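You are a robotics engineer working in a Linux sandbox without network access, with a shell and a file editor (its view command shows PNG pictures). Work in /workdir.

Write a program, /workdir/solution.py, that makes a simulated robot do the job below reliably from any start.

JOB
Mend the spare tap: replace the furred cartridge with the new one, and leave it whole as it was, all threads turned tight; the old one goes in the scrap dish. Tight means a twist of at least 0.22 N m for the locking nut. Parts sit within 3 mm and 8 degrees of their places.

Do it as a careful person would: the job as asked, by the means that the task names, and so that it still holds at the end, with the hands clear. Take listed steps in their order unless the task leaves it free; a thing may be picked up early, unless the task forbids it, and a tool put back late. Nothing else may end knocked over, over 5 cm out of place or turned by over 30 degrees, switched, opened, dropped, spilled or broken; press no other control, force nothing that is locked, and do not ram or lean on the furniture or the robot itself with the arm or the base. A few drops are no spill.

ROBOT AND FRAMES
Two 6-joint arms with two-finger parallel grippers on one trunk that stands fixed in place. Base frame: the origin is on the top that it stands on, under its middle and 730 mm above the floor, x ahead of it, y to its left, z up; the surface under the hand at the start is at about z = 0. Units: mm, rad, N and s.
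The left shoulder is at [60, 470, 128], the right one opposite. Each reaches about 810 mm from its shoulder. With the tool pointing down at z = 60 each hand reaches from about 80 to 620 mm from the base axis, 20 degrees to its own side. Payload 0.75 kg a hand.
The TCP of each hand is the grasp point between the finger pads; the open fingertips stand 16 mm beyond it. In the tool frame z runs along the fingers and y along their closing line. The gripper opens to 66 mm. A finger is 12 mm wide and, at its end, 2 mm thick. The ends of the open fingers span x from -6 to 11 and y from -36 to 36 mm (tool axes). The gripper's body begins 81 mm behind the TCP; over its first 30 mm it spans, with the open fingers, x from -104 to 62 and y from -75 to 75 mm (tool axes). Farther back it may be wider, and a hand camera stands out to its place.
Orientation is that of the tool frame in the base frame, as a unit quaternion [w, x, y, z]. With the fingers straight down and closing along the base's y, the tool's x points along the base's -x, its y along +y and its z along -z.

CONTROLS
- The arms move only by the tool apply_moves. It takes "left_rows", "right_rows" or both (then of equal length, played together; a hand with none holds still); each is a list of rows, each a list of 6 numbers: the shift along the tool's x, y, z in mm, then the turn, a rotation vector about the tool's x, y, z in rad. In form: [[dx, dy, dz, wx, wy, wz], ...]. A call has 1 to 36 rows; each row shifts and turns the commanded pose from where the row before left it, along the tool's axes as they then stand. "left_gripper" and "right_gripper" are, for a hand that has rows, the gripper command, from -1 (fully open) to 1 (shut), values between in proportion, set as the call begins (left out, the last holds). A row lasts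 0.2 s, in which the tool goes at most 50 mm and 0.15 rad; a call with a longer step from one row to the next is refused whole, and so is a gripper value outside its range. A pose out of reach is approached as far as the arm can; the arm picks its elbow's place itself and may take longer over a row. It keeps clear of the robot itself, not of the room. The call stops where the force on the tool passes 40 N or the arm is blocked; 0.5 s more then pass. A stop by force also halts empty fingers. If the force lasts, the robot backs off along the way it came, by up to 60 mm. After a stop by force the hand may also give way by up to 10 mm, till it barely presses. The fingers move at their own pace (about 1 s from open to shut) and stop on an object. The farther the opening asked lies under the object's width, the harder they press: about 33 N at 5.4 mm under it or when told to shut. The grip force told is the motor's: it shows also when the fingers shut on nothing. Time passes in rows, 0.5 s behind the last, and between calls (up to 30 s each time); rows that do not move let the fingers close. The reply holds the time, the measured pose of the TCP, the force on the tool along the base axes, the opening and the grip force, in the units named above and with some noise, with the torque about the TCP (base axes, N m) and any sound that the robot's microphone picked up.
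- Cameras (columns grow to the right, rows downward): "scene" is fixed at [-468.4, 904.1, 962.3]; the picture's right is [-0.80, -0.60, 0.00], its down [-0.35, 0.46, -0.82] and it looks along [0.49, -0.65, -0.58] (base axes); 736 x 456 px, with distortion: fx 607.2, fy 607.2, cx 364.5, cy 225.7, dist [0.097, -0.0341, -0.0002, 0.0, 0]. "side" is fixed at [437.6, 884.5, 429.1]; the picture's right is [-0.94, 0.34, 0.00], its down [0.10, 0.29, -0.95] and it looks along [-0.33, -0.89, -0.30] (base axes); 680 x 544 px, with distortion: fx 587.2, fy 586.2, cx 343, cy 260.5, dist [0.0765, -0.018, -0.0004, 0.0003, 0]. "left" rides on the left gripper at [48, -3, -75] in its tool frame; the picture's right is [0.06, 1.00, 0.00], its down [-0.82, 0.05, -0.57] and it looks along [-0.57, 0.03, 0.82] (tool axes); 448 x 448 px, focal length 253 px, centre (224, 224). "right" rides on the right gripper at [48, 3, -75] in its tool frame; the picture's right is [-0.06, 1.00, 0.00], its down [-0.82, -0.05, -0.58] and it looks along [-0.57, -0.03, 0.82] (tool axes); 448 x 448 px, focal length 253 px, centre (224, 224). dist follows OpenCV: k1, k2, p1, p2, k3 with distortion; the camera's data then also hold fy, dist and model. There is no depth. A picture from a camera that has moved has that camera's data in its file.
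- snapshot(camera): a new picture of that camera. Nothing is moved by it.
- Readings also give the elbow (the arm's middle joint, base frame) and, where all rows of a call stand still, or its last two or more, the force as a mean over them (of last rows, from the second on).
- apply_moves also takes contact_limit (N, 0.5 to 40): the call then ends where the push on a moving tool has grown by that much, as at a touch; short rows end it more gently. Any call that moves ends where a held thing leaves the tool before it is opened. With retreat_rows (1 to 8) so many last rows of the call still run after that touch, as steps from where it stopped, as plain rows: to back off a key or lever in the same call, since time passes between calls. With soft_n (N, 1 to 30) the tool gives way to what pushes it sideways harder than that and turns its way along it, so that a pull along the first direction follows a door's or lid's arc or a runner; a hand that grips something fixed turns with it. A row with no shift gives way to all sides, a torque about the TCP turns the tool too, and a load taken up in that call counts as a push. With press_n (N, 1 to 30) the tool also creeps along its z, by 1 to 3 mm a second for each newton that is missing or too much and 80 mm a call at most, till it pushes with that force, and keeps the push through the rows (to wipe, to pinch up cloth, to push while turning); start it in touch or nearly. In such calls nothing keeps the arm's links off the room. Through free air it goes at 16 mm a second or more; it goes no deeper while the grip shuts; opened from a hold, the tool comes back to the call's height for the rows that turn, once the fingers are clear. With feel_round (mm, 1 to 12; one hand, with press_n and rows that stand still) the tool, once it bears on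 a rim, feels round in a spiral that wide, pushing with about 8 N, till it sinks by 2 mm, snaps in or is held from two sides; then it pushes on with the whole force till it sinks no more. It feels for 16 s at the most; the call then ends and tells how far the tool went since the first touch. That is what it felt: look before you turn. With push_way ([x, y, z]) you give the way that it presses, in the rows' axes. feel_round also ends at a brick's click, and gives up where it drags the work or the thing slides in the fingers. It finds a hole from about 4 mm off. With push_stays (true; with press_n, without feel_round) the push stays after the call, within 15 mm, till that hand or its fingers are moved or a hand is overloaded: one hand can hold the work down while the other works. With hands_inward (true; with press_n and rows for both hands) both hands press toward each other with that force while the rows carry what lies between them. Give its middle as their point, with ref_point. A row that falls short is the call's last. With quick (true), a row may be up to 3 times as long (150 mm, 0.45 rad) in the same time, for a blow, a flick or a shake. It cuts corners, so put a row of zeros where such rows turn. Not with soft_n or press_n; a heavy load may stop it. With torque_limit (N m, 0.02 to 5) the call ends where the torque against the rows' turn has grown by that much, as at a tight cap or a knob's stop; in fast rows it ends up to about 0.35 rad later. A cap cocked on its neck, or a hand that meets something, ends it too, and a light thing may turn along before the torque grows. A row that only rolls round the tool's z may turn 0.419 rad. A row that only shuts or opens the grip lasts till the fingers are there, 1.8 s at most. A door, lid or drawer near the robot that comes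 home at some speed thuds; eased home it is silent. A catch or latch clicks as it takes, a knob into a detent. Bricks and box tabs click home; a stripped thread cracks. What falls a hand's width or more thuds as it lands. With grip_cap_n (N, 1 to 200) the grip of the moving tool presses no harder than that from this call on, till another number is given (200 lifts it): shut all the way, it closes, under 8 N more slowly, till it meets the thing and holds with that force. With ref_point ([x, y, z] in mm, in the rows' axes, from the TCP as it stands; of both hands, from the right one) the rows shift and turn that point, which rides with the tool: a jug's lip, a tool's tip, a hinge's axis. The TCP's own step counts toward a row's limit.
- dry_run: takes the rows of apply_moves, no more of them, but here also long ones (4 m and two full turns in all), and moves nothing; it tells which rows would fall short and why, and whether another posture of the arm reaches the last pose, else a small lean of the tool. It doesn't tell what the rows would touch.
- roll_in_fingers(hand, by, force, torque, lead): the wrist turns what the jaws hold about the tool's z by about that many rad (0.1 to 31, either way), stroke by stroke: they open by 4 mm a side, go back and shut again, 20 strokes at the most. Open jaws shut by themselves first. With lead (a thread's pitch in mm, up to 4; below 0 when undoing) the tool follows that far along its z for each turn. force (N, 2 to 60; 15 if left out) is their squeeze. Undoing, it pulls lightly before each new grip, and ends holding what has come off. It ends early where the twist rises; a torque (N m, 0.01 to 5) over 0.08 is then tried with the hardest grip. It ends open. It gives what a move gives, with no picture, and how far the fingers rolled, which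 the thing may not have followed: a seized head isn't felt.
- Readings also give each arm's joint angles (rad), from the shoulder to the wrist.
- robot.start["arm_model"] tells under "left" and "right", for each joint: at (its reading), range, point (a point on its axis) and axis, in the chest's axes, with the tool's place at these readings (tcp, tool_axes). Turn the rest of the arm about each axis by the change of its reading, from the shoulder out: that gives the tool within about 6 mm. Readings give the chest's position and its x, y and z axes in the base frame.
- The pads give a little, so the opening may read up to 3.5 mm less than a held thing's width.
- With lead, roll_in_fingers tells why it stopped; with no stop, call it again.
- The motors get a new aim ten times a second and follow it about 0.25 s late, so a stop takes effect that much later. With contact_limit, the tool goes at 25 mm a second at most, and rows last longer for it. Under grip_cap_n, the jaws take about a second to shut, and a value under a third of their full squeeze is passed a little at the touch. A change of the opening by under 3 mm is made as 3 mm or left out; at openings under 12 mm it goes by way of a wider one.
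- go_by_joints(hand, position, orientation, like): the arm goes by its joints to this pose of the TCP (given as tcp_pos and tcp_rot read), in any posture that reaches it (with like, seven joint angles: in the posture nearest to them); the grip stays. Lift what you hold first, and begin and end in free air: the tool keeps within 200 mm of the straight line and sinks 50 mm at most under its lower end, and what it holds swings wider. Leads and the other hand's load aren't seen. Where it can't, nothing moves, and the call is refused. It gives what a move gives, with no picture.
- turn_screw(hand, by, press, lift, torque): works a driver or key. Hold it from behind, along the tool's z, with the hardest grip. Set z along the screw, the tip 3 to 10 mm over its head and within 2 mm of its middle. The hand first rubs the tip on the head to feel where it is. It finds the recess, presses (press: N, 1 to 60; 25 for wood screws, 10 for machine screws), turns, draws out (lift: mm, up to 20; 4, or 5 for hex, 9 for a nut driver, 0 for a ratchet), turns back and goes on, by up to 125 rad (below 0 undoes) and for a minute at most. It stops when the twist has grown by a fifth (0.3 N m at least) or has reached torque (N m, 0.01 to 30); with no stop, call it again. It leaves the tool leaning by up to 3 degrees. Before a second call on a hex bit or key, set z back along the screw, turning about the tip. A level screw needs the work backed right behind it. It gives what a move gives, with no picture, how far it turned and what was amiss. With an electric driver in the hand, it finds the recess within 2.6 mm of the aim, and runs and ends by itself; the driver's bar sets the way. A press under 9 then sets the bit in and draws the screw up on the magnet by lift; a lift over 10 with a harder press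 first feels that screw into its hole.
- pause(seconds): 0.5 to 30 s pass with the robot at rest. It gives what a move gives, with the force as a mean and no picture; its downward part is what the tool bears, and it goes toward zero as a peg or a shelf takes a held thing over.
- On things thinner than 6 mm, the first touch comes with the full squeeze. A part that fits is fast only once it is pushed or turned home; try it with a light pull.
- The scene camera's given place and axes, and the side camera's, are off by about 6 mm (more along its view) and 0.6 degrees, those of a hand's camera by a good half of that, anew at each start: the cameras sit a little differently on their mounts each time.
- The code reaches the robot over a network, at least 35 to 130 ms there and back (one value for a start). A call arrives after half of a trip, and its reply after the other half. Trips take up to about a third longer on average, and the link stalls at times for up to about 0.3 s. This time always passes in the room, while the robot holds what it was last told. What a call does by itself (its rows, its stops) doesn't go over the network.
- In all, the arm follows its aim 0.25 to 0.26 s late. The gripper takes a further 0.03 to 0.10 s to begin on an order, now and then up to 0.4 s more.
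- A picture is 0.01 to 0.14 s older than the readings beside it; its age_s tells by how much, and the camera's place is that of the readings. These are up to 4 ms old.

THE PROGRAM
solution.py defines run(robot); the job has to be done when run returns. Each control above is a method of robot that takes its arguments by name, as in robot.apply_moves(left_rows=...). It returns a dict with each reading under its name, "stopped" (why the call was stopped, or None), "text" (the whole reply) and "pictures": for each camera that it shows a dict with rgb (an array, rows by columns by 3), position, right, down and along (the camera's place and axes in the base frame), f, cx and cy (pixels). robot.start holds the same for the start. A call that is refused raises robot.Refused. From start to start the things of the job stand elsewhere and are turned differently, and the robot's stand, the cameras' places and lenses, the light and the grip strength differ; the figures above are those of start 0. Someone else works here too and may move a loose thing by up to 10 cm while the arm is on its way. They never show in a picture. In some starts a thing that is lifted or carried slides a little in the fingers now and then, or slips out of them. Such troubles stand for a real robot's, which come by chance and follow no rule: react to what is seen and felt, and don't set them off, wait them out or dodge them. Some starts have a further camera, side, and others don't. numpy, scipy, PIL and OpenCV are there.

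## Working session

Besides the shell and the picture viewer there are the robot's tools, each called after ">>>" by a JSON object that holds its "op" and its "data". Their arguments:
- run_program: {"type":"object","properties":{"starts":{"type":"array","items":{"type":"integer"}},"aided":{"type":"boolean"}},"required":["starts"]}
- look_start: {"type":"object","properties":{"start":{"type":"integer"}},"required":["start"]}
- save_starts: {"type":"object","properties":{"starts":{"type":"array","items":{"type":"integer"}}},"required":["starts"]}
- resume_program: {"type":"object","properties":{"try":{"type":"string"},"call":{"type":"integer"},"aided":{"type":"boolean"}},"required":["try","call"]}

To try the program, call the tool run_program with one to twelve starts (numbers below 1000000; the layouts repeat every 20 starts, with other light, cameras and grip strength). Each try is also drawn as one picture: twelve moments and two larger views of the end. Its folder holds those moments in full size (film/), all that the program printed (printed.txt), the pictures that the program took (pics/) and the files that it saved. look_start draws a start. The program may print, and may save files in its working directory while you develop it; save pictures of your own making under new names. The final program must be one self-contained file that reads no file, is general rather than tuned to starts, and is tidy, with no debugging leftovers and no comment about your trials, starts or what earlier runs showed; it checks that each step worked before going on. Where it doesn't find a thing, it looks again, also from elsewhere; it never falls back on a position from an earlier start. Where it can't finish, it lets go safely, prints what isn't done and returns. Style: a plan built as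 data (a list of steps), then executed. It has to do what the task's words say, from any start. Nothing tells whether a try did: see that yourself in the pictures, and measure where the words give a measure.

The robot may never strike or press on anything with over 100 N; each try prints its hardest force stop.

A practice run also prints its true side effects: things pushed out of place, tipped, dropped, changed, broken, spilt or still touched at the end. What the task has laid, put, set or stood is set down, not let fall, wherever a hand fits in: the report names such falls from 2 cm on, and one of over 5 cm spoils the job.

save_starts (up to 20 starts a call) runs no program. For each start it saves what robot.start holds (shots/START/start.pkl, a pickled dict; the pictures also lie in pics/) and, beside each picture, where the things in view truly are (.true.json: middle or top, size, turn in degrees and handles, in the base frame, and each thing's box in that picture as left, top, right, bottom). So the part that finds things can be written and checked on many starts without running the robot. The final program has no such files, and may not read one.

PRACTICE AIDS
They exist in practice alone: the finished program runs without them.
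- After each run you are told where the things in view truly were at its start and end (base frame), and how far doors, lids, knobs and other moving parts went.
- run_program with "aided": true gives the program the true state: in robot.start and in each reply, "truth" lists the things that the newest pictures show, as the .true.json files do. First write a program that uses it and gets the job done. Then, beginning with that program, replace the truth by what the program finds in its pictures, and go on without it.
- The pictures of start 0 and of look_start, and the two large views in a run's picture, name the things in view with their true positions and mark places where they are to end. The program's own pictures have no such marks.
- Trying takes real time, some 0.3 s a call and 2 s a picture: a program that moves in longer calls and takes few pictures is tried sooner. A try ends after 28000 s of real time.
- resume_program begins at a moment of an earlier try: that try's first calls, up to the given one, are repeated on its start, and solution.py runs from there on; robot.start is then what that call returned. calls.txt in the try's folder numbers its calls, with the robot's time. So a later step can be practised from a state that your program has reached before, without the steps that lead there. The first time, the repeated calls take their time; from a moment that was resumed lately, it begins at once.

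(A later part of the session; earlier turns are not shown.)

```bash
cd /workdir && cat src/c_survey.py src/d_parts.py src/e_sight.py | head -c 29000
```

```text
# ---------------------------------------------------------------- the board and the tap's plate

# Boxes as (x0, x1, y0, y1, z0, z1). The tap's frame has its origin on its axis and y along its spout.
PLATE = (-60.0, 60.0, -75.0, 85.0, 15.0, 28.0)
BOARD = (-125.0, 125.0, -310.0, 310.0, 0.0, 13.5)
BOARD_TOP = 15.0
DISH = (-45.0, 45.0, -55.0, 55.0, 19.0, 37.0)
LEVER_DOTS = np.array([[-3.55, 6.0, 24.0], [3.55, 6.0, 24.0]])
LEVER_SEAT, LEVER_TOP = 161.0, 185.0
WOOD, RED = 0.1, 0.8


def sample(image, pixels, border=cv2.BORDER_REPLICATE):
    pixels = pixels.astype(np.float32)
    return cv2.remap(image, pixels[..., 0], pixels[..., 1], cv2.INTER_LINEAR, borderMode=border)


def warmth(rgb):
    """How much redder than green a colour is: wood is warm, the plate and the table are not."""
    return np.log((rgb[..., 0] + 3.0) / (rgb[..., 1] + 3.0))


def unhidden(shot):
    """Mask of the picture without the hand's own fingers."""
    p, R = shot.arm.pose_at(shot.q)
    camera, mask = shot.camera(), np.ones(shot.rgb.shape[:2], np.uint8)
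    for side in (-1, 1):
        inner = shot.gap / 2 - 1
        corners = [(x, side * (inner + dy), z) for x0, x1, width, z in ((-8, 13, 5, 18), (-22, 24, 34, -50))
                   for x in (x0, x1) for dy in (0, width)]
        cv2.fillConvexPoly(mask, cv2.convexHull(camera.project(p + np.array(corners) @ R.T).astype(np.int32)), 0)
    return mask


def visible(shot, points, mask=None):
    """Which of these points lie within the picture and clear of the fingers."""
    camera, mask = shot.camera(), unhidden(shot) if mask is None else mask
    pixels = camera.project(points)
    inside = (pixels > 3).all(-1) & (pixels < np.array(mask.shape[::-1]) - 4).all(-1)
    inside &= (points - camera.p) @ camera.R[:, 2] > 20
    column, row = np.moveaxis(np.where(inside[..., None], pixels, 0).astype(int), -1, 0)
    return inside & (mask[row, column] > 0)


def find_rectangle(shots, box, limit, polarity, yaw=None):
    """Coarse place (x, y, yaw) of a box whose warmth is over (+1) or under (-1) a limit, unlike its ground's."""
    yaws = radians(np.arange(-90, 90, 2)) if yaw is None else yaw + radians(span(30, 2))
    cell, rim = 3.0, 12.0
    xs, ys = np.arange(-60, 560, cell), np.arange(-600, 600, cell)
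    grid = lattice(xs, ys, [box[5]]).reshape(len(xs), len(ys), 3)
    evidence = np.zeros(grid.shape[:2], np.float32)
    for shot in shots:
        warm = warmth(sample(shot.rgb.astype(np.float32), shot.camera().project(grid)))
        evidence += np.clip((warm - limit) / 0.12, -1, 1) * visible(shot, grid)
    evidence = polarity * np.clip(evidence, -1, 1)
    half = np.array([box[1] - box[0], box[3] - box[2]]) / 2
    steps = span(norm(half + rim), cell)
    offsets = lattice(steps, steps).reshape(len(steps), len(steps), 2)
    best = (-np.inf, None)
    for yaw in yaws:
        beyond = (np.abs(offsets @ rot_z(yaw)[:2, :2]) - half).max(-1)
        inside, outside = (cv2.filter2D(evidence, -1, strip / strip.sum(), borderType=cv2.BORDER_CONSTANT)
                           for strip in ((beyond <= 0) & (beyond > -2 * rim), (beyond > 0) & (beyond < rim)))
        score = np.minimum(inside, -outside) + 0.1 * (inside - outside)
        i, j = np.unravel_index(score.argmax(), score.shape)
        if score[i, j] > best[0]:
            middle = rot_z(yaw) @ [(box[0] + box[1]) / 2, (box[2] + box[3]) / 2, 0]
            best = (score[i, j], np.r_[(grid[i, j] - middle)[:2], yaw])
    dbg("rectangle", best)  #D
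    return best[1] if best[0] > 0.38 else None


def outlines(tap, board, eye):
    """Ends and outward normals of the plate's and the board's outlines, as seen from `eye`."""
    starts, ends, normals = [], [], []
    for (x0, x1, y0, y1, z0, z1), place in ((PLATE, tap), (BOARD, board)):
        corners = placed(place, [(x0, y0, 0), (x1, y0, 0), (x1, y1, 0), (x0, y1, 0)])
        outward = np.array([(0, -1, 0), (1, 0, 0), (0, 1, 0), (-1, 0, 0)]) @ rot_z(place[2]).T
        level = np.where(np.sum((eye - corners) * outward, 1) > 0, z0, z1)[:, None] * UP
        starts.append(corners + level)
        ends.append(np.roll(corners, -1, 0) + level)
        normals.append(outward)
    return np.vstack(starts), np.vstack(ends), np.vstack(normals)


def find_edges(shot, tap, board, reach):
    """Rows of (outline's number, column, row) where wood ends, within `reach` pixels of the outlines."""
    camera, image, mask = shot.camera(), shot.rgb.astype(np.float32), unhidden(shot)
    spots = placed(tap, lattice(span(150, 10), span(250, 10), [BOARD_TOP]))
    warm = warmth(sample(image, camera.project(spots)[None]))[0][visible(shot, spots, mask)]
    wood = np.median(warm[warm > WOOD]) if (warm > WOOD).any() else 0.3
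    across, found = np.arange(-reach - 5, reach + 5.01, 0.5), [np.zeros((0, 3))]
    for number, (a, b, outward) in enumerate(zip(*outlines(tap, board, camera.p))):
        on_plate = number < 4
        points = a + np.arange(5, norm(b - a) - 4, 3 if on_plate else 6)[:, None] * unit(b - a)
        points = points[visible(shot, points, mask)]
        if not len(points):
            continue
        pixels = camera.project(points)
        along = unit(camera.project(points + unit(b - a)) - pixels)
        normal = np.c_[along[:, 1], -along[:, 0]]
        to_wood = camera.project(points + (outward if on_plate else -outward)) - pixels
        normal *= np.sign(np.sum(to_wood * normal, 1))[:, None]
        lines = pixels[:, None] + across[:, None] * normal[:, None]
        profile = np.mean([sample(image, lines + k * along[:, None]) for k in (-1.5, -0.5, 0.5, 1.5)], 0)
        rise = gaussian_filter1d(profile[..., 0] - profile[..., 1], 2.0, axis=1, order=1)
        smooth = gaussian_filter1d(profile, 2.0, axis=1)
        warm = warmth(smooth) - wood
        cold = (warm < -0.17) & (warm > -0.75) & (smooth[..., 1] < 245) & (sample(mask, lines) > 0)
        valid = np.roll(np.abs(warm) < 0.16, -7, 1) & np.roll(cold, 7, 1)
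        valid[:, :10] = valid[:, -10:] = False
        rows, k = np.arange(len(points)), np.where(valid, rise, 0).argmax(1)
        before, peak, after = rise[rows, k - 1], rise[rows, k], rise[rows, k + 1]
        good = valid[rows, k] & (peak > 0.6) & (peak >= before) & (peak >= after)
        shift = across[k] + 0.25 * (before - after) / np.minimum(before - 2 * peak + after, -1e-6)
        found.append(np.c_[np.full(len(points), number), pixels + shift[:, None] * normal][good])
    return np.vstack(found)


def edge_misses(camera, tap, board, edges):
    a, b, _ = outlines(tap, board, camera.p)
    lines = np.cross(a - camera.p, b - camera.p) @ camera.R
    lines = (lines / norm(lines[:, :2], axis=1, keepdims=True))[edges[:, 0].astype(int)]
    return np.sum(lines[:, :2] * (edges[:, 1:] - camera.centre), 1) + lines[:, 2] * camera.f


def find_dots(shot, near, reach, axis=UP):
    """Pixels of the lever's red and blue dot within `reach` mm of the point `near`, or None."""
    camera = shot.camera()
    scale = camera.f / ((near - camera.p) @ camera.R[:, 2])
    image = cv2.GaussianBlur(shot.rgb.astype(np.float32), (0, 0), 0.7)
    size = int(8 * scale) | 1
    found = []
    for own, others in ((0, [1, 2]), (2, [0, 1])):
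        tint = image[..., own] - image[..., others].max(-1)
        tint = cv2.morphologyEx(np.maximum(tint, -10), cv2.MORPH_TOPHAT, np.ones((size, size), np.uint8))
        count, labels, stats, centres = cv2.connectedComponentsWithStats((tint > 28).astype(np.uint8))
        blobs = []
        for k in range(1, count):
            area = stats[k, 4]
            if 3 < area / scale ** 2 < 45 and area > 0.5 * stats[k, 2] * stats[k, 3] \
                    and norm(centres[k] - camera.project(near)) < reach * scale:
                inside = cv2.dilate((labels == k).astype(np.uint8), np.ones((5, 5))) > 0
                weight = np.clip(tint[inside] - 0.3 * tint[inside].max(), 0, None)
                blobs.append((tint[inside].max(), weight @ np.argwhere(inside)[:, ::-1] / weight.sum()))
        found.append(blobs)
    pairs = [(min(r, b), np.array([red, blue])) for r, red in found[0] for b, blue in found[1]
             if 5.5 < norm(np.subtract(*camera.on_plane([red, blue], near, axis))) < 9]
    return max(pairs, key=lambda pair: pair[0])[1] if pairs else None


class Survey:
    """Fits the arms' errors, and the places of the tap and the board, to the edges in pictures."""
    ERROR_SIGMA = np.array([0.015, 0.01, 0.01, 0.05, 0.03, 0.03] + [3.0] * 3 + [0.006] * 3 + [3.0, 3.0, 2.0])
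    FREE = np.array([30.0, 30.0, 0.1])

    def __init__(self, tap):
        self.tap, self.board = tap, np.array([-1e4, 0, 0])  # the board stays out of sight till it is found
        self.views = []

    def add(self, shot):
        """Refine the fit by a picture of the whole tap. Tells whether that picture fits well."""
        view = {"shot": shot, "dots": find_dots(shot, at_height(self.tap, LEVER_TOP), 45)}
        self.views.append(view)
        for reach in (40, 20, 8, 3):
            view["edges"] = find_edges(shot, self.tap, self.board, reach)
            self.fit(shot.arm, max(0.3, reach / 10))
        misses = np.abs(edge_misses(shot.camera(), self.tap, self.board, view["edges"]))
        dots = shot.camera().project(placed(self.tap, LEVER_DOTS + LEVER_SEAT * UP))
        dbg("survey", len(misses), (view["edges"][:, 0] < 4).sum(), "med %.2f" % np.median(misses), None if view["dots"] is None else (shot.camera().project(placed(self.tap, LEVER_DOTS + LEVER_SEAT * UP)) - view["dots"]).ravel(), "dq", np.degrees(shot.arm.errors[:6]), shot.arm.errors[6:9], np.degrees(shot.arm.errors[9:12]), shot.arm.errors[12:], "tap", self.tap * [1, 1, 57.3], self.board * [1, 1, 57.3])  #D
        if (misses < 0.6).sum() < 30 or view["dots"] is not None and np.abs(dots - view["dots"]).max() > 5:
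            self.views.pop()
            self.fit(shot.arm, 0.3)
            return False
        return True

    def add_board(self):
        """Find the board in the pictures so far, and take its edges into the fit."""
        shots = [view["shot"] for view in self.views]
        board = find_rectangle(shots, BOARD, WOOD / 2, 1)
        if board is None:
            raise Trouble("the board is not to be seen")
        self.board = board
        for reach in (20, 8, 3):
            for view in self.views:
                view["edges"] = find_edges(view["shot"], self.tap, self.board, reach)
            self.fit(shots[0].arm, max(0.3, reach / 10))
        dbg("board", self.board * [1, 1, 57.3], self.tap * [1, 1, 57.3])  #D

    def follow(self, shot):
        """Place the tap anew by its plate's edges in one picture, if they show clearly."""
        camera, tap = shot.camera(), self.tap
        for reach in (12, 3):
            edges = find_edges(shot, tap, self.board, reach)
            edges = edges[edges[:, 0] < 4]
            tap = robust_fit(lambda x: (edge_misses(camera, x, self.board, edges), 0.1),
                             tap, self.tap, np.array([3, 3, 0.03]), reach / 8)
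        dbg("follow", len(edges), (np.abs(edge_misses(camera, tap, self.board, edges)) < 1).sum(), (tap - self.tap) * [1, 1, 57.3])  #D
        if (np.abs(edge_misses(camera, tap, self.board, edges)) < 1).sum() >= 20:
            self.tap = tap

    def fit(self, arm, scale):
        """The first arm's pictures place the tap and the board; the other arm is fitted to those."""
        views = [view for view in self.views if view["shot"].arm is arm]
        first = len(views) == len(self.views)

        def misses(x):
            found, weights = [np.zeros(0)], [np.zeros(0)]
            for view in views:
                camera = view["shot"].camera(x[:15])
                found.append(edge_misses(camera, x[15:18], x[18:], view["edges"]))
                weights.append(np.full(len(view["edges"]), 0.1))
                if view["dots"] is not None:
                    dots = camera.project(placed(x[15:18], LEVER_DOTS + LEVER_SEAT * UP))
                    found.append((dots - view["dots"]).ravel())
                    weights.append(np.full(4, 0.5))
            return np.concatenate(found), np.concatenate(weights)

        places = np.r_[self.tap, self.board]
        sigma = np.r_[self.ERROR_SIGMA, np.tile(self.FREE, 2) * (1 if first else 1e-5)]
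        x = robust_fit(misses, np.r_[arm.errors, places], np.r_[np.zeros(15), places], sigma, scale)
        arm.errors, self.tap, self.board = x[:15], x[15:18], x[18:]


# ---------------------------------------------------------------- the parts

@dataclass(eq=False)
class Part:
    """A round part. Its frame has its origin in its foot, and is the tap's frame when it is seated.

    seat: its foot's height on the tap; entry: the foot's height where it begins to fit closely;
    hold: the TCP's height over its foot; grips: the tool's orientations on it, the best first;
    profile: the corners (radius, height) of its section; rings: its edges from above, as `outline` takes them;
    marks: such rings on its surface, each with its colour; pad: the radius and height at which it is pressed.
    It is on the "tap", on the "board", in the "dish", in the "hand", "askew" or "lost".
    """
    name: str
    radius: float
    height: float
    seat: float
    entry: float
    hold: float
    joint: str
    grips: list
    profile: tuple
    rings: list
    marks: list
    pad: tuple = None
    handle: float = 0.0
    ribbed: bool = False
    goal: str = "tap"

    def __post_init__(self):
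        self.where, self.foot, self.R = "tap", self.seat * UP, np.eye(3)

    @property
    def opening(self):
        return min(2 * self.radius + 19, Arm.OPENING)

    @property
    def narrow_opening(self):
        return 2 * self.radius + 12

    @property
    def yaw(self):
        return heading(self.R[:, 0])

    @property
    def middle(self):
        return self.foot + self.R[:, 2] * self.height / 2

    @property
    def wall(self):
        """The height of the middle of its widest stretch."""
        return np.mean([z for radius, z in self.profile if radius > self.radius - 0.5])

    @property
    def sides(self):
        """All yaws (degrees) at which the fingers can close on it."""
        return [side + off for side in (-90, 90) for off in (0, 30, -30)] if self.handle else range(0, 360, 15)

    def squaring(self, grip):
        """The turn about its axis that makes a grip face ahead. Only a part without a handle is free to take it."""
        return rot_z(0 if self.handle else pi / 2 - heading(grip[:, 1]))


ALL_ROUND = (0, 120, -120, 60, -60, 180)
ANY_SIDE = (0, 30, -30, 60, -60, 90, -90, 135, -135, 180)
NECK_RINGS = [(18.5, 131.5, 180), (15.5, 131.0, 180), (25.0, 120.0, 110)]
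NECK_TOP = 131.0
HANDLE_EDGES = lattice((-11.0, 11.0), np.arange(28, 84, 3), (19.0,))
RIB = lattice((-14.8, -18.0), (-2.3, 2.3), (13.0, 34.0))


def grips(yaws, lean=0):
    return [down(radians(yaw)) @ expm([0, -radians(lean), 0]) for yaw in yaws]


def cartridge(name, colour, **more):
    rib_in_view = grips((30, -30, 15, -15, 0, 40, -40), lean=15) + grips((0, 15, -15, 30, -30, 40, -40))
    profile = ((15, 0), (15, 37), (11, 37.5), (11, 41.5), (4.7, 42), (4.7, 61))
    rings = [(3.75, 62, 180), (4.75, 60.5, 180), (4.6, 42, 90), (10.75, 41.5, 140), (11, 37.5, 100), (14.75, 37, 130),
             (15, 0, 80)]
    marks = [(4.5, 53, 180, "brass"), (12, 20, 70, colour)]
    return Part(name, 15.0, 62.0, 111.0, 131.0, 41.0, "key", rib_in_view, profile, rings, marks, **more)


def make_parts():
    """The parts, in the order in which they come off, and the new cartridge, which has yet to be found."""
    new = cartridge("new cartridge", "blue", ribbed=True)
    new.where, new.foot = "lost", None
    parts = [Part("lever", 21.0, 24.0, LEVER_SEAT, 173.0, 19.5, "push", grips((-90, 90)),
                  profile=((6.5, 0), (21, 0), (21, 21), (18.4, 24)), rings=[],
                  marks=[(12, 12, 180, "grey")], pad=(13, 24.5), handle=88.0),
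             Part("dome", 25.5, 42.0, 119.0, 151.0, 33.0, "push", grips((0, 90, -90, 180, 45, -45, 135, -135)),
                  profile=((23.5, 0), (25.7, 0), (25.7, 34), (24.5, 37.5), (12, 41.7)),
                  rings=[(24.5, 37.5, 180), (12, 41.7, 180), (26.2, 33, 90), (26, 0, 70)],
                  marks=[(15, 21, 180, "grey")], pad=(18, 40)),
             Part("nut", 22.5, 27.0, 123.0, 149.0, 23.5, "thread", grips(ANY_SIDE),
                  profile=((19.5, 0), (22.6, 0), (22.6, 26.5), (11.5, 26.5)),
                  rings=[(22.75, 26.5, 180), (11.5, 26.2, 180), (22.7, 0, 70)], marks=[(19, 13, 180, "brass")]),
             cartridge("old cartridge", "brown", goal="dish"), new]
    return {part.name: part for part in parts}


# ---------------------------------------------------------------- seeing the parts

CLEAR, FAINT = 0.26, 0.12  # least scores of a part's rings, and of its whole contour


def is_colour(rgb, colour):
    red, blue = warmth(rgb), warmth(rgb[..., ::-1])
    return {"grey": (abs(red) < 0.2) & (abs(blue) < 0.25), "brass": blue < -0.7, "blue": blue - red > 0.5,
            "brown": red > 0.08}[colour]


def outline(rings, toward):
    """Points and tangents of rings (radius, height, degrees that show on each side of the heading `toward`)."""
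    radius, height, angle = np.array([(r, z, a) for r, z, arc in rings for a in span(arc - 1, 18 / np.sqrt(r))]).T
    cos, sin = np.cos(radians(angle) + toward), np.sin(radians(angle) + toward)
    return np.c_[radius * cos, radius * sin, height], np.c_[-sin, cos, 0 * sin]


@cache
def contour(profile, spacing):
    """A round body's edges for an eye on its +x side. A hole, which tells top from bottom, counts threefold.

    Gives points, tangents, two planes for each point, and before how many of them the eye has to be.
    """
    corners = np.array([(0, profile[0][1]), *profile, (0, profile[-1][1])], float)
    sides, rows = unit(np.diff(corners, axis=0)), []
    for (radius, z), top, below, above in zip(corners[1:], corners[2:, 1], sides, sides[1:]):
        weight = 3 if z in corners[[0, -1], 1] and 6 < radius < 13 else 1
        for angle in np.linspace(0, 2 * pi, int(2 * pi * radius * weight / spacing) + 4, endpoint=False):
            out = rot_z(angle)[:, 0]
            point = radius * out + z * UP
            planes = [(*normal, -normal @ point) for normal in (dz * out - dr * UP for dr, dz in (below, above))]
            rows.append((point, np.cross(UP, out), planes, 1 + (below[0] * above[1] < below[1] * above[0])))
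        for height, side in product(np.arange(z + 2, top - 2, spacing), (-1, 1)):
            rows.append(((0.17 * radius, 0.985 * side * radius, height), UP, [(1, 0, 0, -2.5 * radius)] * 2, 1))
    return [np.array(column) for column in zip(*rows)]


class Sight:
    """Measures parts in a picture by laying their outlines on its edges."""

    def __init__(self, shot):
        self.shot, self.camera = shot, shot.camera()
        self.rgb, self.mask = shot.rgb.astype(np.float32), unhidden(shot)
        gy, gx = np.gradient(cv2.GaussianBlur(np.log(self.rgb + 25), (0, 0), 0.9), axis=(0, 1))
        crest = cv2.dilate((gx * gx + gy * gy).sum(-1), np.ones((5, 5), np.uint8))
        # An edge is a vector at twice its normal's angle, of length 1 on the crest of a clear one.
        edges = np.dstack([(gx * gx - gy * gy).sum(-1), (2 * gx * gy).sum(-1)])
        edges *= (self.mask / (crest + 0.035 ** 2))[..., None]
        self.edges = cache(lambda blur: cv2.GaussianBlur(edges, (0, 0), blur) if blur else edges)

    def covers(self, points):
        return visible(self.shot, points, self.mask) & (norm(points - self.camera.p, axis=-1) < 430)

    def on_edges(self, points, tangents, blur):
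        """How well each point lies on an edge; as complex numbers, its pixel and its direction squared."""
        pixels = self.camera.project(points)
        along = ((self.camera.project(points + tangents) - pixels) @ [1, 1j]) ** 2
        along /= np.abs(along) + 1e-3
        edges = sample(self.edges(blur), pixels, cv2.BORDER_CONSTANT)
        return -edges[..., 0] * along.real - edges[..., 1] * along.imag, pixels @ [1, 1j], along

    def match(self, points, tangents, blur=0.0):
        """How well each row of points lies on edges: about 0.1 by chance, over 0.3 on a part."""
        return self.on_edges(points, tangents, blur)[0].mean(-1)

    def match_contour(self, part, feet, axes, blur, spacing):
        """As `match`, for a part in each of these poses. Edges on one side or of one direction count less."""
        points, tangents, planes, needed = contour(part.profile, spacing)
        R = frames(axes, self.camera.p - feet).swapaxes(1, 2)
        eye = np.c_[np.einsum("nij,nj->ni", R, self.camera.p - feet), np.ones(len(feet))]
        shows = np.sum(eye @ planes.transpose(1, 2, 0) > 0, axis=0) >= needed
        weights = shows / shows.sum(1, keepdims=True)
        scores, pixels, along = self.on_edges(feet[:, None] + points @ R, tangents @ R, blur)
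        scores, outward = scores * weights, pixels - np.sum(pixels * weights, 1, keepdims=True)
        lopsided = np.abs(np.sum(scores * along, 1)) + np.abs(np.sum(scores * outward / (np.abs(outward) + 1e-3), 1))
        return scores.sum(1) - lopsided / 2

    def shows_marks(self, part, feet, axes):
        """Whether the colours are right for a part in each of these poses."""
        R, right = frames(axes, self.camera.p - feet).swapaxes(1, 2), True
        for *ring, colour in part.marks:
            pixels = self.camera.project(feet[:, None] + outline([ring], 0)[0][::5] @ R)
            right &= is_colour(sample(self.rgb, pixels), colour).mean(1) > 0.25
        return right

    def settle(self, rings, foot, R, reach, pivot=None, axis=UP):
        """The best fit (score, foot, orientation) of rings near a pose.

        reach: how far to seek along x, y and z, and how far to tilt about `axis` through `pivot`.
        """
        points, tangents = (rows @ R.T for rows in outline(rings, heading((self.camera.p - foot) @ R)))
        pivot = foot if pivot is None else pivot
        pixel = norm(foot + rings[0][1] * R[:, 2] - self.camera.p) / self.camera.f
        steps = (3 * pixel, 3 * pixel, 5 * pixel, radians(4))
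        trials = lattice(*[span(far, step) for far, step in zip(reach, steps)])
        for blur, shrink in ((2.0, 0.5), (1.0, 0.25), (0, 0.12), (0, 0.06), (0, 0)):
            tilts = Rotation.from_rotvec(-trials[:, 3:] * axis).as_matrix()
            scores = self.match(pivot + (foot - pivot + trials[:, None, :3] + points) @ tilts, tangents @ tilts, blur)
            best = trials[np.argmax(scores - 3 * trials[:, 3] ** 2)]
            trials = best + lattice(*[span(2 * (far > 0), 1) * step * shrink for far, step in zip(reach, steps)])
        tilt = expm(best[3] * axis)
        return scores.max(), pivot + tilt @ (foot - pivot + best[:3]), tilt @ R

    def patch(self, points):
        """Mask of the pixels that a convex body covers."""
        mask = np.zeros(self.rgb.shape[:2], np.uint8)
        corners = cv2.convexHull(np.round(self.camera.project(points) * 16).astype(np.int32))
        return cv2.fillConvexPoly(mask, corners, 1, shift=4) > 0

    def rib_turn(self, foot, R):
        """How far the new cartridge is turned from R, if its white rib faces the camera; else None."""
        def cylinder(radius, low, high):
            return self.patch(foot + outline([(radius, low, 180), (radius, high, 180)], 0)[0] @ R.T)

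        wall = cylinder(14.5, 1, 37) & ~cylinder(12, 37, 43) & (self.mask > 0)
        blue = warmth(self.rgb[..., ::-1]) - warmth(self.rgb)
        light = np.log(self.rgb[..., :2].sum(-1) + 6)
        pale, bright = 2 - 4 * blue / max(np.median(blue[wall]), 0.5), 5 * (light - np.median(light[wall])) - 2
        white = (np.clip(pale, -1, 1) + np.clip(bright, -1, 1)) / 2
        turns = heading((foot - self.camera.p) @ R) + radians(span(75, 1))
        ribs = [self.patch(foot + RIB @ (R @ rot_z(turn)).T) & wall for turn in turns]
        scores = gaussian_filter1d([white[rib].sum() for rib in ribs], 2.0, mode="nearest")
        best = scores.argmax()
        dbg("rib", best - 75, scores[best].round(), ribs[best].sum())  #D
        return wrap(turns[best]) if scores[best] > max(0.25 * ribs[best].sum(), 30) and abs(best - 75) < 53 else None

    def lever_pose(self, foot, R):
        """The lever's pose by its dots, if they show near the pose that is given; else None."""
        dots = find_dots(self.shot, foot + LEVER_DOTS[0, 2] * R[:, 2], 18, R[:, 2])
        if dots is None:
            return None
        rays = self.camera.ray(dots)
        rays /= -(rays @ R[:, 2])[:, None]
        red, blue = self.camera.p + rays * norm(LEVER_DOTS[1] - LEVER_DOTS[0]) / norm(rays[1] - rays[0])
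        R = R @ rot_z(heading((blue - red) @ R))
        return red - R @ LEVER_DOTS[0], R

    def pose(self, part, foot, R, *search):
        """The pose of a part near the one that is given, sought as by `settle`; None if it is not seen."""
        if part.handle:
            pose = self.lever_pose(foot, R)
            log_pose(self, part, 1, pose)  #D
            return pose
        score, foot, R = self.settle(part.rings, foot, R, *search)
        turn = self.rib_turn(foot, R) if part.ribbed else None
        log_pose(self, part, score, (foot, R @ rot_z(turn or 0)))  #D
        return (foot, R @ rot_z(turn or 0)) if score > CLEAR else None


class Search:
    """Finds a part, however it lies, in several pictures at once. A pose is its middle and its axis."""

    def __init__(self, part, sights):
        self.part, self.sights = part, sights

    def vote(self, measure, middles, axes, *options):
        """The sum of a measure over the pictures that cover each pose, and the number of those."""
        total, count = np.zeros(len(middles)), np.zeros(len(middles))
        for sight in self.sights:
            seen = np.flatnonzero(sight.covers(middles))
            count[seen] += 1
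            for rows in (seen[first:first + 2000] for first in range(0, len(seen), 2000)):
                feet = middles[rows] - axes[rows] * self.part.height / 2
                total[rows] += measure(sight, self.part, feet, axes[rows], *options)
        return total, count

    def plausible(self, middles, axes):
        right, count = self.vote(Sight.shows_marks, middles, axes)
        return right > count / 2

    def scores(self, middles, axes, blur, spacing):
        total, count = self.vote(Sight.match_contour, middles, axes, blur, spacing)
        return total / (count + 0.5)

    def refine(self, middle, axis):
        moves = lattice(*[(-1, 0, 1)] * 5)
        for blur, step in ((2, 4), (2, 3), (1.3, 2.5), (1.3, 2), (0.8, 1.3), (0.8, 1), (0, 0.6), (0, 0.4)):
            tilts = moves[:, 3:] @ frames(axis, self.sights[0].camera.p - middle).T[:2]
            middles, axes = middle + step * moves[:, :3], unit(axis + step * tilts / 25)
            scores = self.scores(middles, axes, blur, 4)
            middle, axis = middles[scores.argmax()], axes[scores.argmax()]
        return scores.max(), middle, axis

    def best(self, middles, axes):
        """The pose that fits best, at or close by one of these; None if none is borne out."""
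        keep = self.plausible(middles, axes)
        middles, axes = middles[keep], axes[keep]
        scores, fits = self.scores(middles, axes, 2, 7), []
        while len(fits) < 10 and scores.max(initial=0) > 0:
            middle, axis = middles[scores.argmax()], axes[scores.argmax()]
            fits.append(self.refine(middle, axis))
            scores[(norm(middles - middle, axis=1) < 15) & (axes @ axis > 0.6)] = 0
        fits.sort(key=lambda fit: -fit[0])
        dbg("search", self.part.name, [s.shot.index for s in self.sights], len(middles), " | ".join(f"{f[0]:.2f} {f[1]} t{np.degrees(np.arccos(f[2][2])):.0f}" for f in fits[:3]))  #D
        return next((fit[1:] for fit in fits if fit[0] > FAINT and self.plausible(fit[1][None], fit[2][None])), None)

    def orientation(self, middle, axis):
        """The part's orientation about this axis, by its handle if it has one; None if that does not show."""
        turns = frames(axis, self.part.R @ [1, 0, 0.1]) @ np.array([rot_z(turn) for turn in radians(range(360))])
        if not self.part.handle:
            return turns[0]
        points = middle + (HANDLE_EDGES - self.part.height / 2 * UP) @ turns.swapaxes(1, 2)
        scores = np.mean([sight.match(points, turns[:, None, :, 1], 1.0) for sight in self.sights], 0)
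        dbg("handle", scores.max().round(2))  #D
        return turns[scores.argmax()] if scores.max() > FAINT else None
```

```bash
cd /workdir && cat src/f_bench.py src/h_plan.py
```

```text
# ---------------------------------------------------------------- what stands where

# An obstacle is a box and a margin round it, at a place.
MAST = [((0, 0, 0, 0, 0, 95), 45), ((0, 0, 0, 0, 0, 1000), 23)]
SPOUT = ((0, 0, 0, 115, 50, 115), 14)
DISH_WALLS = [((-43, 43, y, y, 0, DISH[5]), 3) for y in (-53, 53)] + [((x, x, -53, 53, 0, DISH[5]), 3) for x in (-43, 43)]
LEAFLET = [((160 + z / 1.8, 400, -80, 600, 0, z + 45), 0) for z in range(0, 230, 45)]  # it leans back behind the board
# The way from a fallen part: how far back along the tool, and how far up from there.
FETCH_WAY = [(0, 0), (25, 0), (50, 0), (50, 35), (50, 70), (50, 105)]
MEETING_PLACES = [(x, y, z) for x in (270, 200) for y in (0, 90, -90) for z in (340, 400)]


def hand_points(gap):
    """Points on the hand's outside, in the tool frame."""
    fingers = [(x * (1 + (16 - z) / 100), side * (gap / 2 + 3 + 0.42 * (16 - z)), z)
               for x in (-7, 11) for side in (-1, 1) for z in (16, 0, -20, -40, -60, -80)]
    palm = lattice((-24, 24), (-40, -15, 15, 40), (-55,))
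    body = lattice(np.linspace(-104, 62, 7), np.linspace(-75, 75, 7), (-81,))
    camera = lattice((40, 75), (-22, 22), (-65,))
    return np.vstack([fingers, palm, body, camera])


def beside(points, place, box):
    """How far points lie from a box, as seen from above."""
    x, y, _ = ((points - at_height(place, 0)) @ rot_z(place[2])).T
    return np.hypot(x - np.clip(x, *box[:2]), y - np.clip(y, *box[2:4]))


def clearance(points, obstacles, from_above=False):
    """How far each point lies from the nearest obstacle."""
    least, z = np.inf, points[:, 2]
    for place, box, margin in obstacles:
        aside = beside(points, place, box) - margin
        least = np.minimum(least, aside if from_above else np.max([aside, z - box[5], box[4] - z], 0))
    return least


class Bench:
    """What is known of the things' places, and which hand can take a part from one to another."""

    def __init__(self, arms):
        self.arms = arms
        self.parts = make_parts()
        self.survey = self.dish = None

    def on_axis(self, z):
        return at_height(self.survey.tap, z)

    def stack(self, but=None):
        """The parts on the tap, the uppermost first."""
        return [part for part in self.parts.values() if part.where == "tap" and part is not but]

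    def tap_top(self, but=None):
        return max([NECK_TOP] + [part.foot[2] + part.height for part in self.stack(but)])

    def grounded(self, points):
        """The points, each put down on what lies under it."""
        points = np.array(points) * [1, 1, 0]
        for place, box, z in ((self.survey.board, BOARD, BOARD_TOP), (self.survey.tap, PLATE, PLATE[5]),
                              (self.dish, DISH, DISH[4])):
            points[beside(points, place, box) == 0, 2] = z
        return points

    def obstacles(self, but=None, tap=True):
        found = [((0, 0, 0), *piece) for piece in MAST]
        if self.survey is not None:
            found += [(self.survey.board, *step) for step in LEAFLET]
        if tap:
            found += [(self.survey.tap, *body) for body in (((0, 0, 0, 0, 0, self.tap_top()), 27), SPOUT, (PLATE, 0))]
        if self.dish is not None:
            found += [(self.dish, *wall) for wall in DISH_WALLS]
        for part in self.parts.values():
            if part is not but and part.where in ("board", "dish"):
                place, top = at_height(part.foot, part.yaw), part.foot[2] + part.height
                found += [(place, (0, 0, 0, 0, 0, top), part.radius), (place, (0, 0, 0, part.handle, 0, top), 12)]
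        return found

    def resting_poses(self, part, places):
        """The middles and axes of the ways in which a part can rest at these places, the tap included."""
        ways = [(UP, part.height / 2)] + [(rot_z(turn)[:, 0], part.radius) for turn in np.arange(16) * pi / 8]
        if part.joint != "key":
            ways.append((-UP, part.height / 2))
        ground = self.grounded(places)
        ground = ground[clearance(ground + 12 * UP, self.obstacles(part)) > 0]
        middles = [ground + height * UP for _, height in ways]
        axes = [np.tile(axis, (len(ground), 1)) for axis, _ in ways]
        if norm((places - self.on_axis(0))[:, :2], axis=1).min() < 5:
            middles += [self.on_axis(part.seat + part.height / 2 + rise) for rise in range(0, 50, 4)]
            axes += [UP for _ in range(0, 50, 4)]
        return np.vstack(middles), np.vstack(axes)

    def travel_height(self, a, b, hang, but=None):
        """The height at which the TCP may go from a to b with something that hangs so far under it."""
        near_tap = norm(np.linspace(a[:2], b[:2], 30) - self.survey.tap[:2], axis=1).min() < 170
        return (self.tap_top(but) if near_tap else 115.0) + hang + 14

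    @staticmethod
    def room(arm, p, R, obstacles, gap=Arm.OPENING):
        """How easily a hand takes a pose: 1 with room and reach to spare, 0 or less not at all."""
        return min(clearance(p + hand_points(gap) @ R.T, obstacles).min() / 12, arm.ease(p, R))

    def way_room(self, arm, p, R, obstacles, gap=Arm.OPENING, hang=FINGERTIPS):
        """As `room`, for a pose and the way up from it, which slants where the arm's reach ends."""
        room = self.room(arm, p, R, obstacles, gap)
        if room <= 0:
            return room
        aloft = at_height(p, self.travel_height(p, p, hang))
        top = arm.within_reach(aloft, R)[0]
        points = (np.linspace(p, top, 6)[:, None] + hand_points(gap) @ R.T).reshape(-1, 3)
        ease = max(arm.ease(aloft, R, exact=False), 0.6 - norm(top - aloft) / 200)
        return min(room, clearance(points, obstacles).min() / 12, ease)

    def ease(self, arm, part, foot, R, where):
        """How easily the tool, turned as R, gets at a part that stands at `foot`, on the scale of `room`."""
        p, obstacles = foot + part.hold * UP, self.obstacles(part, tap=where != "tap")
        if where == "board":
            ease = self.way_room(arm, p, R, obstacles, part.opening, part.hold)
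        else:
            aloft = at_height(p, self.travel_height(p, p, part.hold, part))
            ease = min(self.room(arm, p, R, obstacles, part.opening), arm.ease(aloft, R, exact=False))
        return min(ease, arm.ease(foot + (part.height + 30) * UP, R))

    def holds(self, part):
        return [(arm, grip) for grip in part.grips for arm in self.arms]

    def route(self, part, goal):
        """The hand, its grip on the part, and where, at which place and how turned it will leave the part.

        Where no grip serves at both ends, the part is first put down within reach of a better one.
        Gives None if no usual grip gets at it.
        """
        def first_ease(hold):
            return self.ease(hold[0], part, part.foot, part.R @ hold[1], part.where)

        holds, best, route = self.holds(part), 0, None
        for rank, hold in enumerate(holds):
            ease = first_ease(hold) - 0.005 * rank
            if ease > best + 0.05:
                last_ease, foot, yaw = self.end_pose([hold], part, goal)
                if min(ease, last_ease) > best:
                    best, route = min(ease, last_ease), (*hold, goal, foot, yaw)
        if best < 0.2 and goal != "board":
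            first = max(holds + [(arm, rot_z(pi) @ grip) for arm, grip in holds], key=first_ease)
            ease, foot, yaw = self.relay(first, part)
            if min(ease, first_ease(first)) > best + 0.1:
                route = (*first, "board", foot, yaw)
        dbg("ease", best)  #D
        return route

    def relay(self, first, part):
        """As `end_pose`, for a place on the board from which the part is easily taken on to where it belongs."""
        ease, second = max(((self.end_pose([hold], part, part.goal)[0], hold) for hold in self.holds(part)),
                           key=lambda option: option[0])
        last_ease, foot, yaw = self.end_pose([first, second], part, "board")
        return min(ease, last_ease), foot, yaw

    def ends(self, holds, part, goal):
        """The places and yaws in which a part may be left at a goal, each with the most ease that it allows."""
        yaw = self.survey.tap[2]
        if goal == "tap":
            yield 1, self.on_axis(part.seat), yaw
        elif goal == "dish":
            yield from ((1, at_height(self.dish, DISH[4]), part.yaw + turn) for turn in radians(ANY_SIDE))
        else:
            obstacles = self.obstacles(part) + [(self.dish, DISH, 0)]
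            spots = placed(self.survey.board, lattice(np.arange(-90, 76, 15), span(240, 10), [BOARD_TOP]))
            reach = cdist(spots, [arm.shoulder for arm, _ in holds]).max(1)
            spots = spots[np.argsort(norm(spots - self.on_axis(0), axis=1) + 0.5 * reach)]
            for turn in radians(ALL_ROUND):
                free = np.min([clearance(spots + along * rot_z(yaw + turn)[:, 1], obstacles, from_above=True)
                               for along in np.linspace(0, part.handle, 4)], 0) - part.radius
                yield from zip(np.minimum(free / 35, 0.5 if turn else 1), spots, repeat(yaw + turn))

    def end_pose(self, holds, part, goal):
        """The ease, place and yaw of the easiest pose in which each of these holds can leave a part at its goal."""
        best = (0, None, None)
        for ease, foot, yaw in self.ends(holds, part, goal):
            for arm, grip in holds:
                if ease > best[0] + 0.05:
                    ease = min(ease, self.ease(arm, part, foot, rot_z(yaw) @ grip, goal))
            if ease > best[0] + 0.05:
                best = ease, foot, yaw
            if ease > 0.9:
                break
        return best

    def any_grip(self, part):
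        """The hand, and its TCP and orientation in the part's frame, to take up a part however it lies."""
        obstacles, hand = self.obstacles(part), hand_points(part.narrow_opening)
        options = []
        for lean, side in product(range(-165, 181, 15), part.sides):
            grip = grips([side], lean)[0]
            R = part.R @ grip
            if R[2, 2] > -0.64 or abs(R[2, 1]) > 0.45:
                continue
            tcp = (part.wall + 4 * part.R[2, 2]) * UP - 9 * grip[:, 2]
            p = part.foot + part.R @ tcp
            way = p + np.array([-back * R[:, 2] + up * UP for back, up in FETCH_WAY])
            points = (way[:, None] + hand @ R.T).reshape(-1, 3)
            room = min(clearance(points, obstacles).min() / 8, (points - self.grounded(points))[:, 2].min() / 3,
                       1 if abs(lean) < 40 else self.second_grip(part, tcp, grip)[0], 1)
            if room > 0:
                options += [(min(room, arm.ease(p, R), arm.ease(way[2], R)) + 0.3 * R[2, 2] ** 2, arm, tcp, grip)
                            for arm in self.arms if arm.ease(p, R) > 0 and arm.ease(way[2], R) > 0]
        if not options:
            raise Trouble(f"the {part.name} is out of reach")
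        dbg("any grip", len(options), max(o[0] for o in options))  #D
        return max(options, key=lambda option: option[0])[1:]

    @staticmethod
    def second_grip(part, tcp, grip):
        """The room that is left for the other hand on a part that is held so, and that hand's best grip."""
        hand = hand_points(part.opening)
        hand = hand[hand[:, 2] < -30]
        options = [(-1, None)]
        for other in grips(part.sides):
            parallel = abs(other[:, 1] @ grip[:, 1])
            if parallel < 0.55:
                apart = cdist(tcp + hand @ grip.T, part.hold * UP + hand @ other.T).min()
                options.append((min(apart / 25 - 0.6, 1) - parallel / 5, other))
        return max(options, key=lambda option: option[0])

    def meeting(self, giver, taker, grip):
        """The pose in the air at which both hands get at the held part most easily, the taker by this grip."""
        part, own = giver.held, giver.grasp[1].T
        across = unit(own[:, 2] - grip[:, 2])
        ahead = np.cross(across, own[:, 1])
        local = frames(across, ahead * np.copysign(1, ahead @ own[:, 2]))
        world = frames(unit(taker.shoulder - giver.shoulder), -UP)
        obstacles, options = self.obstacles(), []
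        for middle, swing, tip in product(MEETING_PLACES, radians((0, 25, -25)), radians(range(-90, 91, 30))):
            R = rot_z(swing) @ world @ rot_z(tip) @ local.T
            foot = middle - R[:, 2] * part.height / 2
            ease = self.room(giver, *giver.holding(foot, R), obstacles)
            for height in (part.hold, part.height + 70):
                ease = min(ease, self.room(taker, foot + height * R[:, 2], R @ grip, obstacles)) if ease > 0 else 0
            options.append((ease - 0.1 * abs(tip), foot, R))
            if options[-1][0] > 0.9:
                break
        ease, foot, R = max(options, key=lambda option: option[0])
        dbg("meeting", ease, foot, R[:, 2] * 10)  #D
        if ease <= 0:
            raise Trouble(f"the hands cannot meet at the {part.name}")
        return foot, R


# ---------------------------------------------------------------- the plan

PLAN = [("find the tap and calibrate the arms", Job.measure, ()),
        ("find the scrap dish", Job.find_dish, ()),
        ("find the new cartridge", Job.find_part, ("new cartridge",)),
        ("take the lever off", Job.bring, ("lever", "board")),
        ("take the dome off", Job.bring, ("dome", "board")),
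        ("unscrew the locking nut", Job.bring, ("nut", "board")),
        ("put the old cartridge in the scrap dish", Job.bring, ("old cartridge", "dish")),
        ("fit the new cartridge", Job.bring, ("new cartridge", "tap")),
        ("screw the locking nut on tight", Job.bring, ("nut", "tap")),
        ("press the dome on", Job.bring, ("dome", "tap")),
        ("press the lever on", Job.bring, ("lever", "tap")),
        ("take the hands away", Job.stand_clear, ())]
ATTEMPTS = 5


def carry_out(job, text, action, arguments, troubled=False):
    """Try a step till it works, freeing the hand after each trouble. Tells whether it did work."""
    for _ in range(ATTEMPTS):
        try:
            if troubled:
                job.recover()
            dbg("=====", text, job.arms[0].robot._n - 1)  #D
            action(job, *arguments)
            return True
        except Trouble as trouble:
            print(f"Trying to {text}: {trouble}.")
            log_trouble(job, trouble)  #D
            troubled = True
    return False


def run(robot):
    job = Job(robot)
    JOB.append(job)  #D
    for number, step in enumerate(PLAN):
        if not carry_out(job, *step):
            carry_out(job, *PLAN[-1], troubled=True)
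            print("Not done: " + "; ".join(text for text, _, _ in PLAN[number:-1]) + ".")
            return
    print("The tap is mended.")
```

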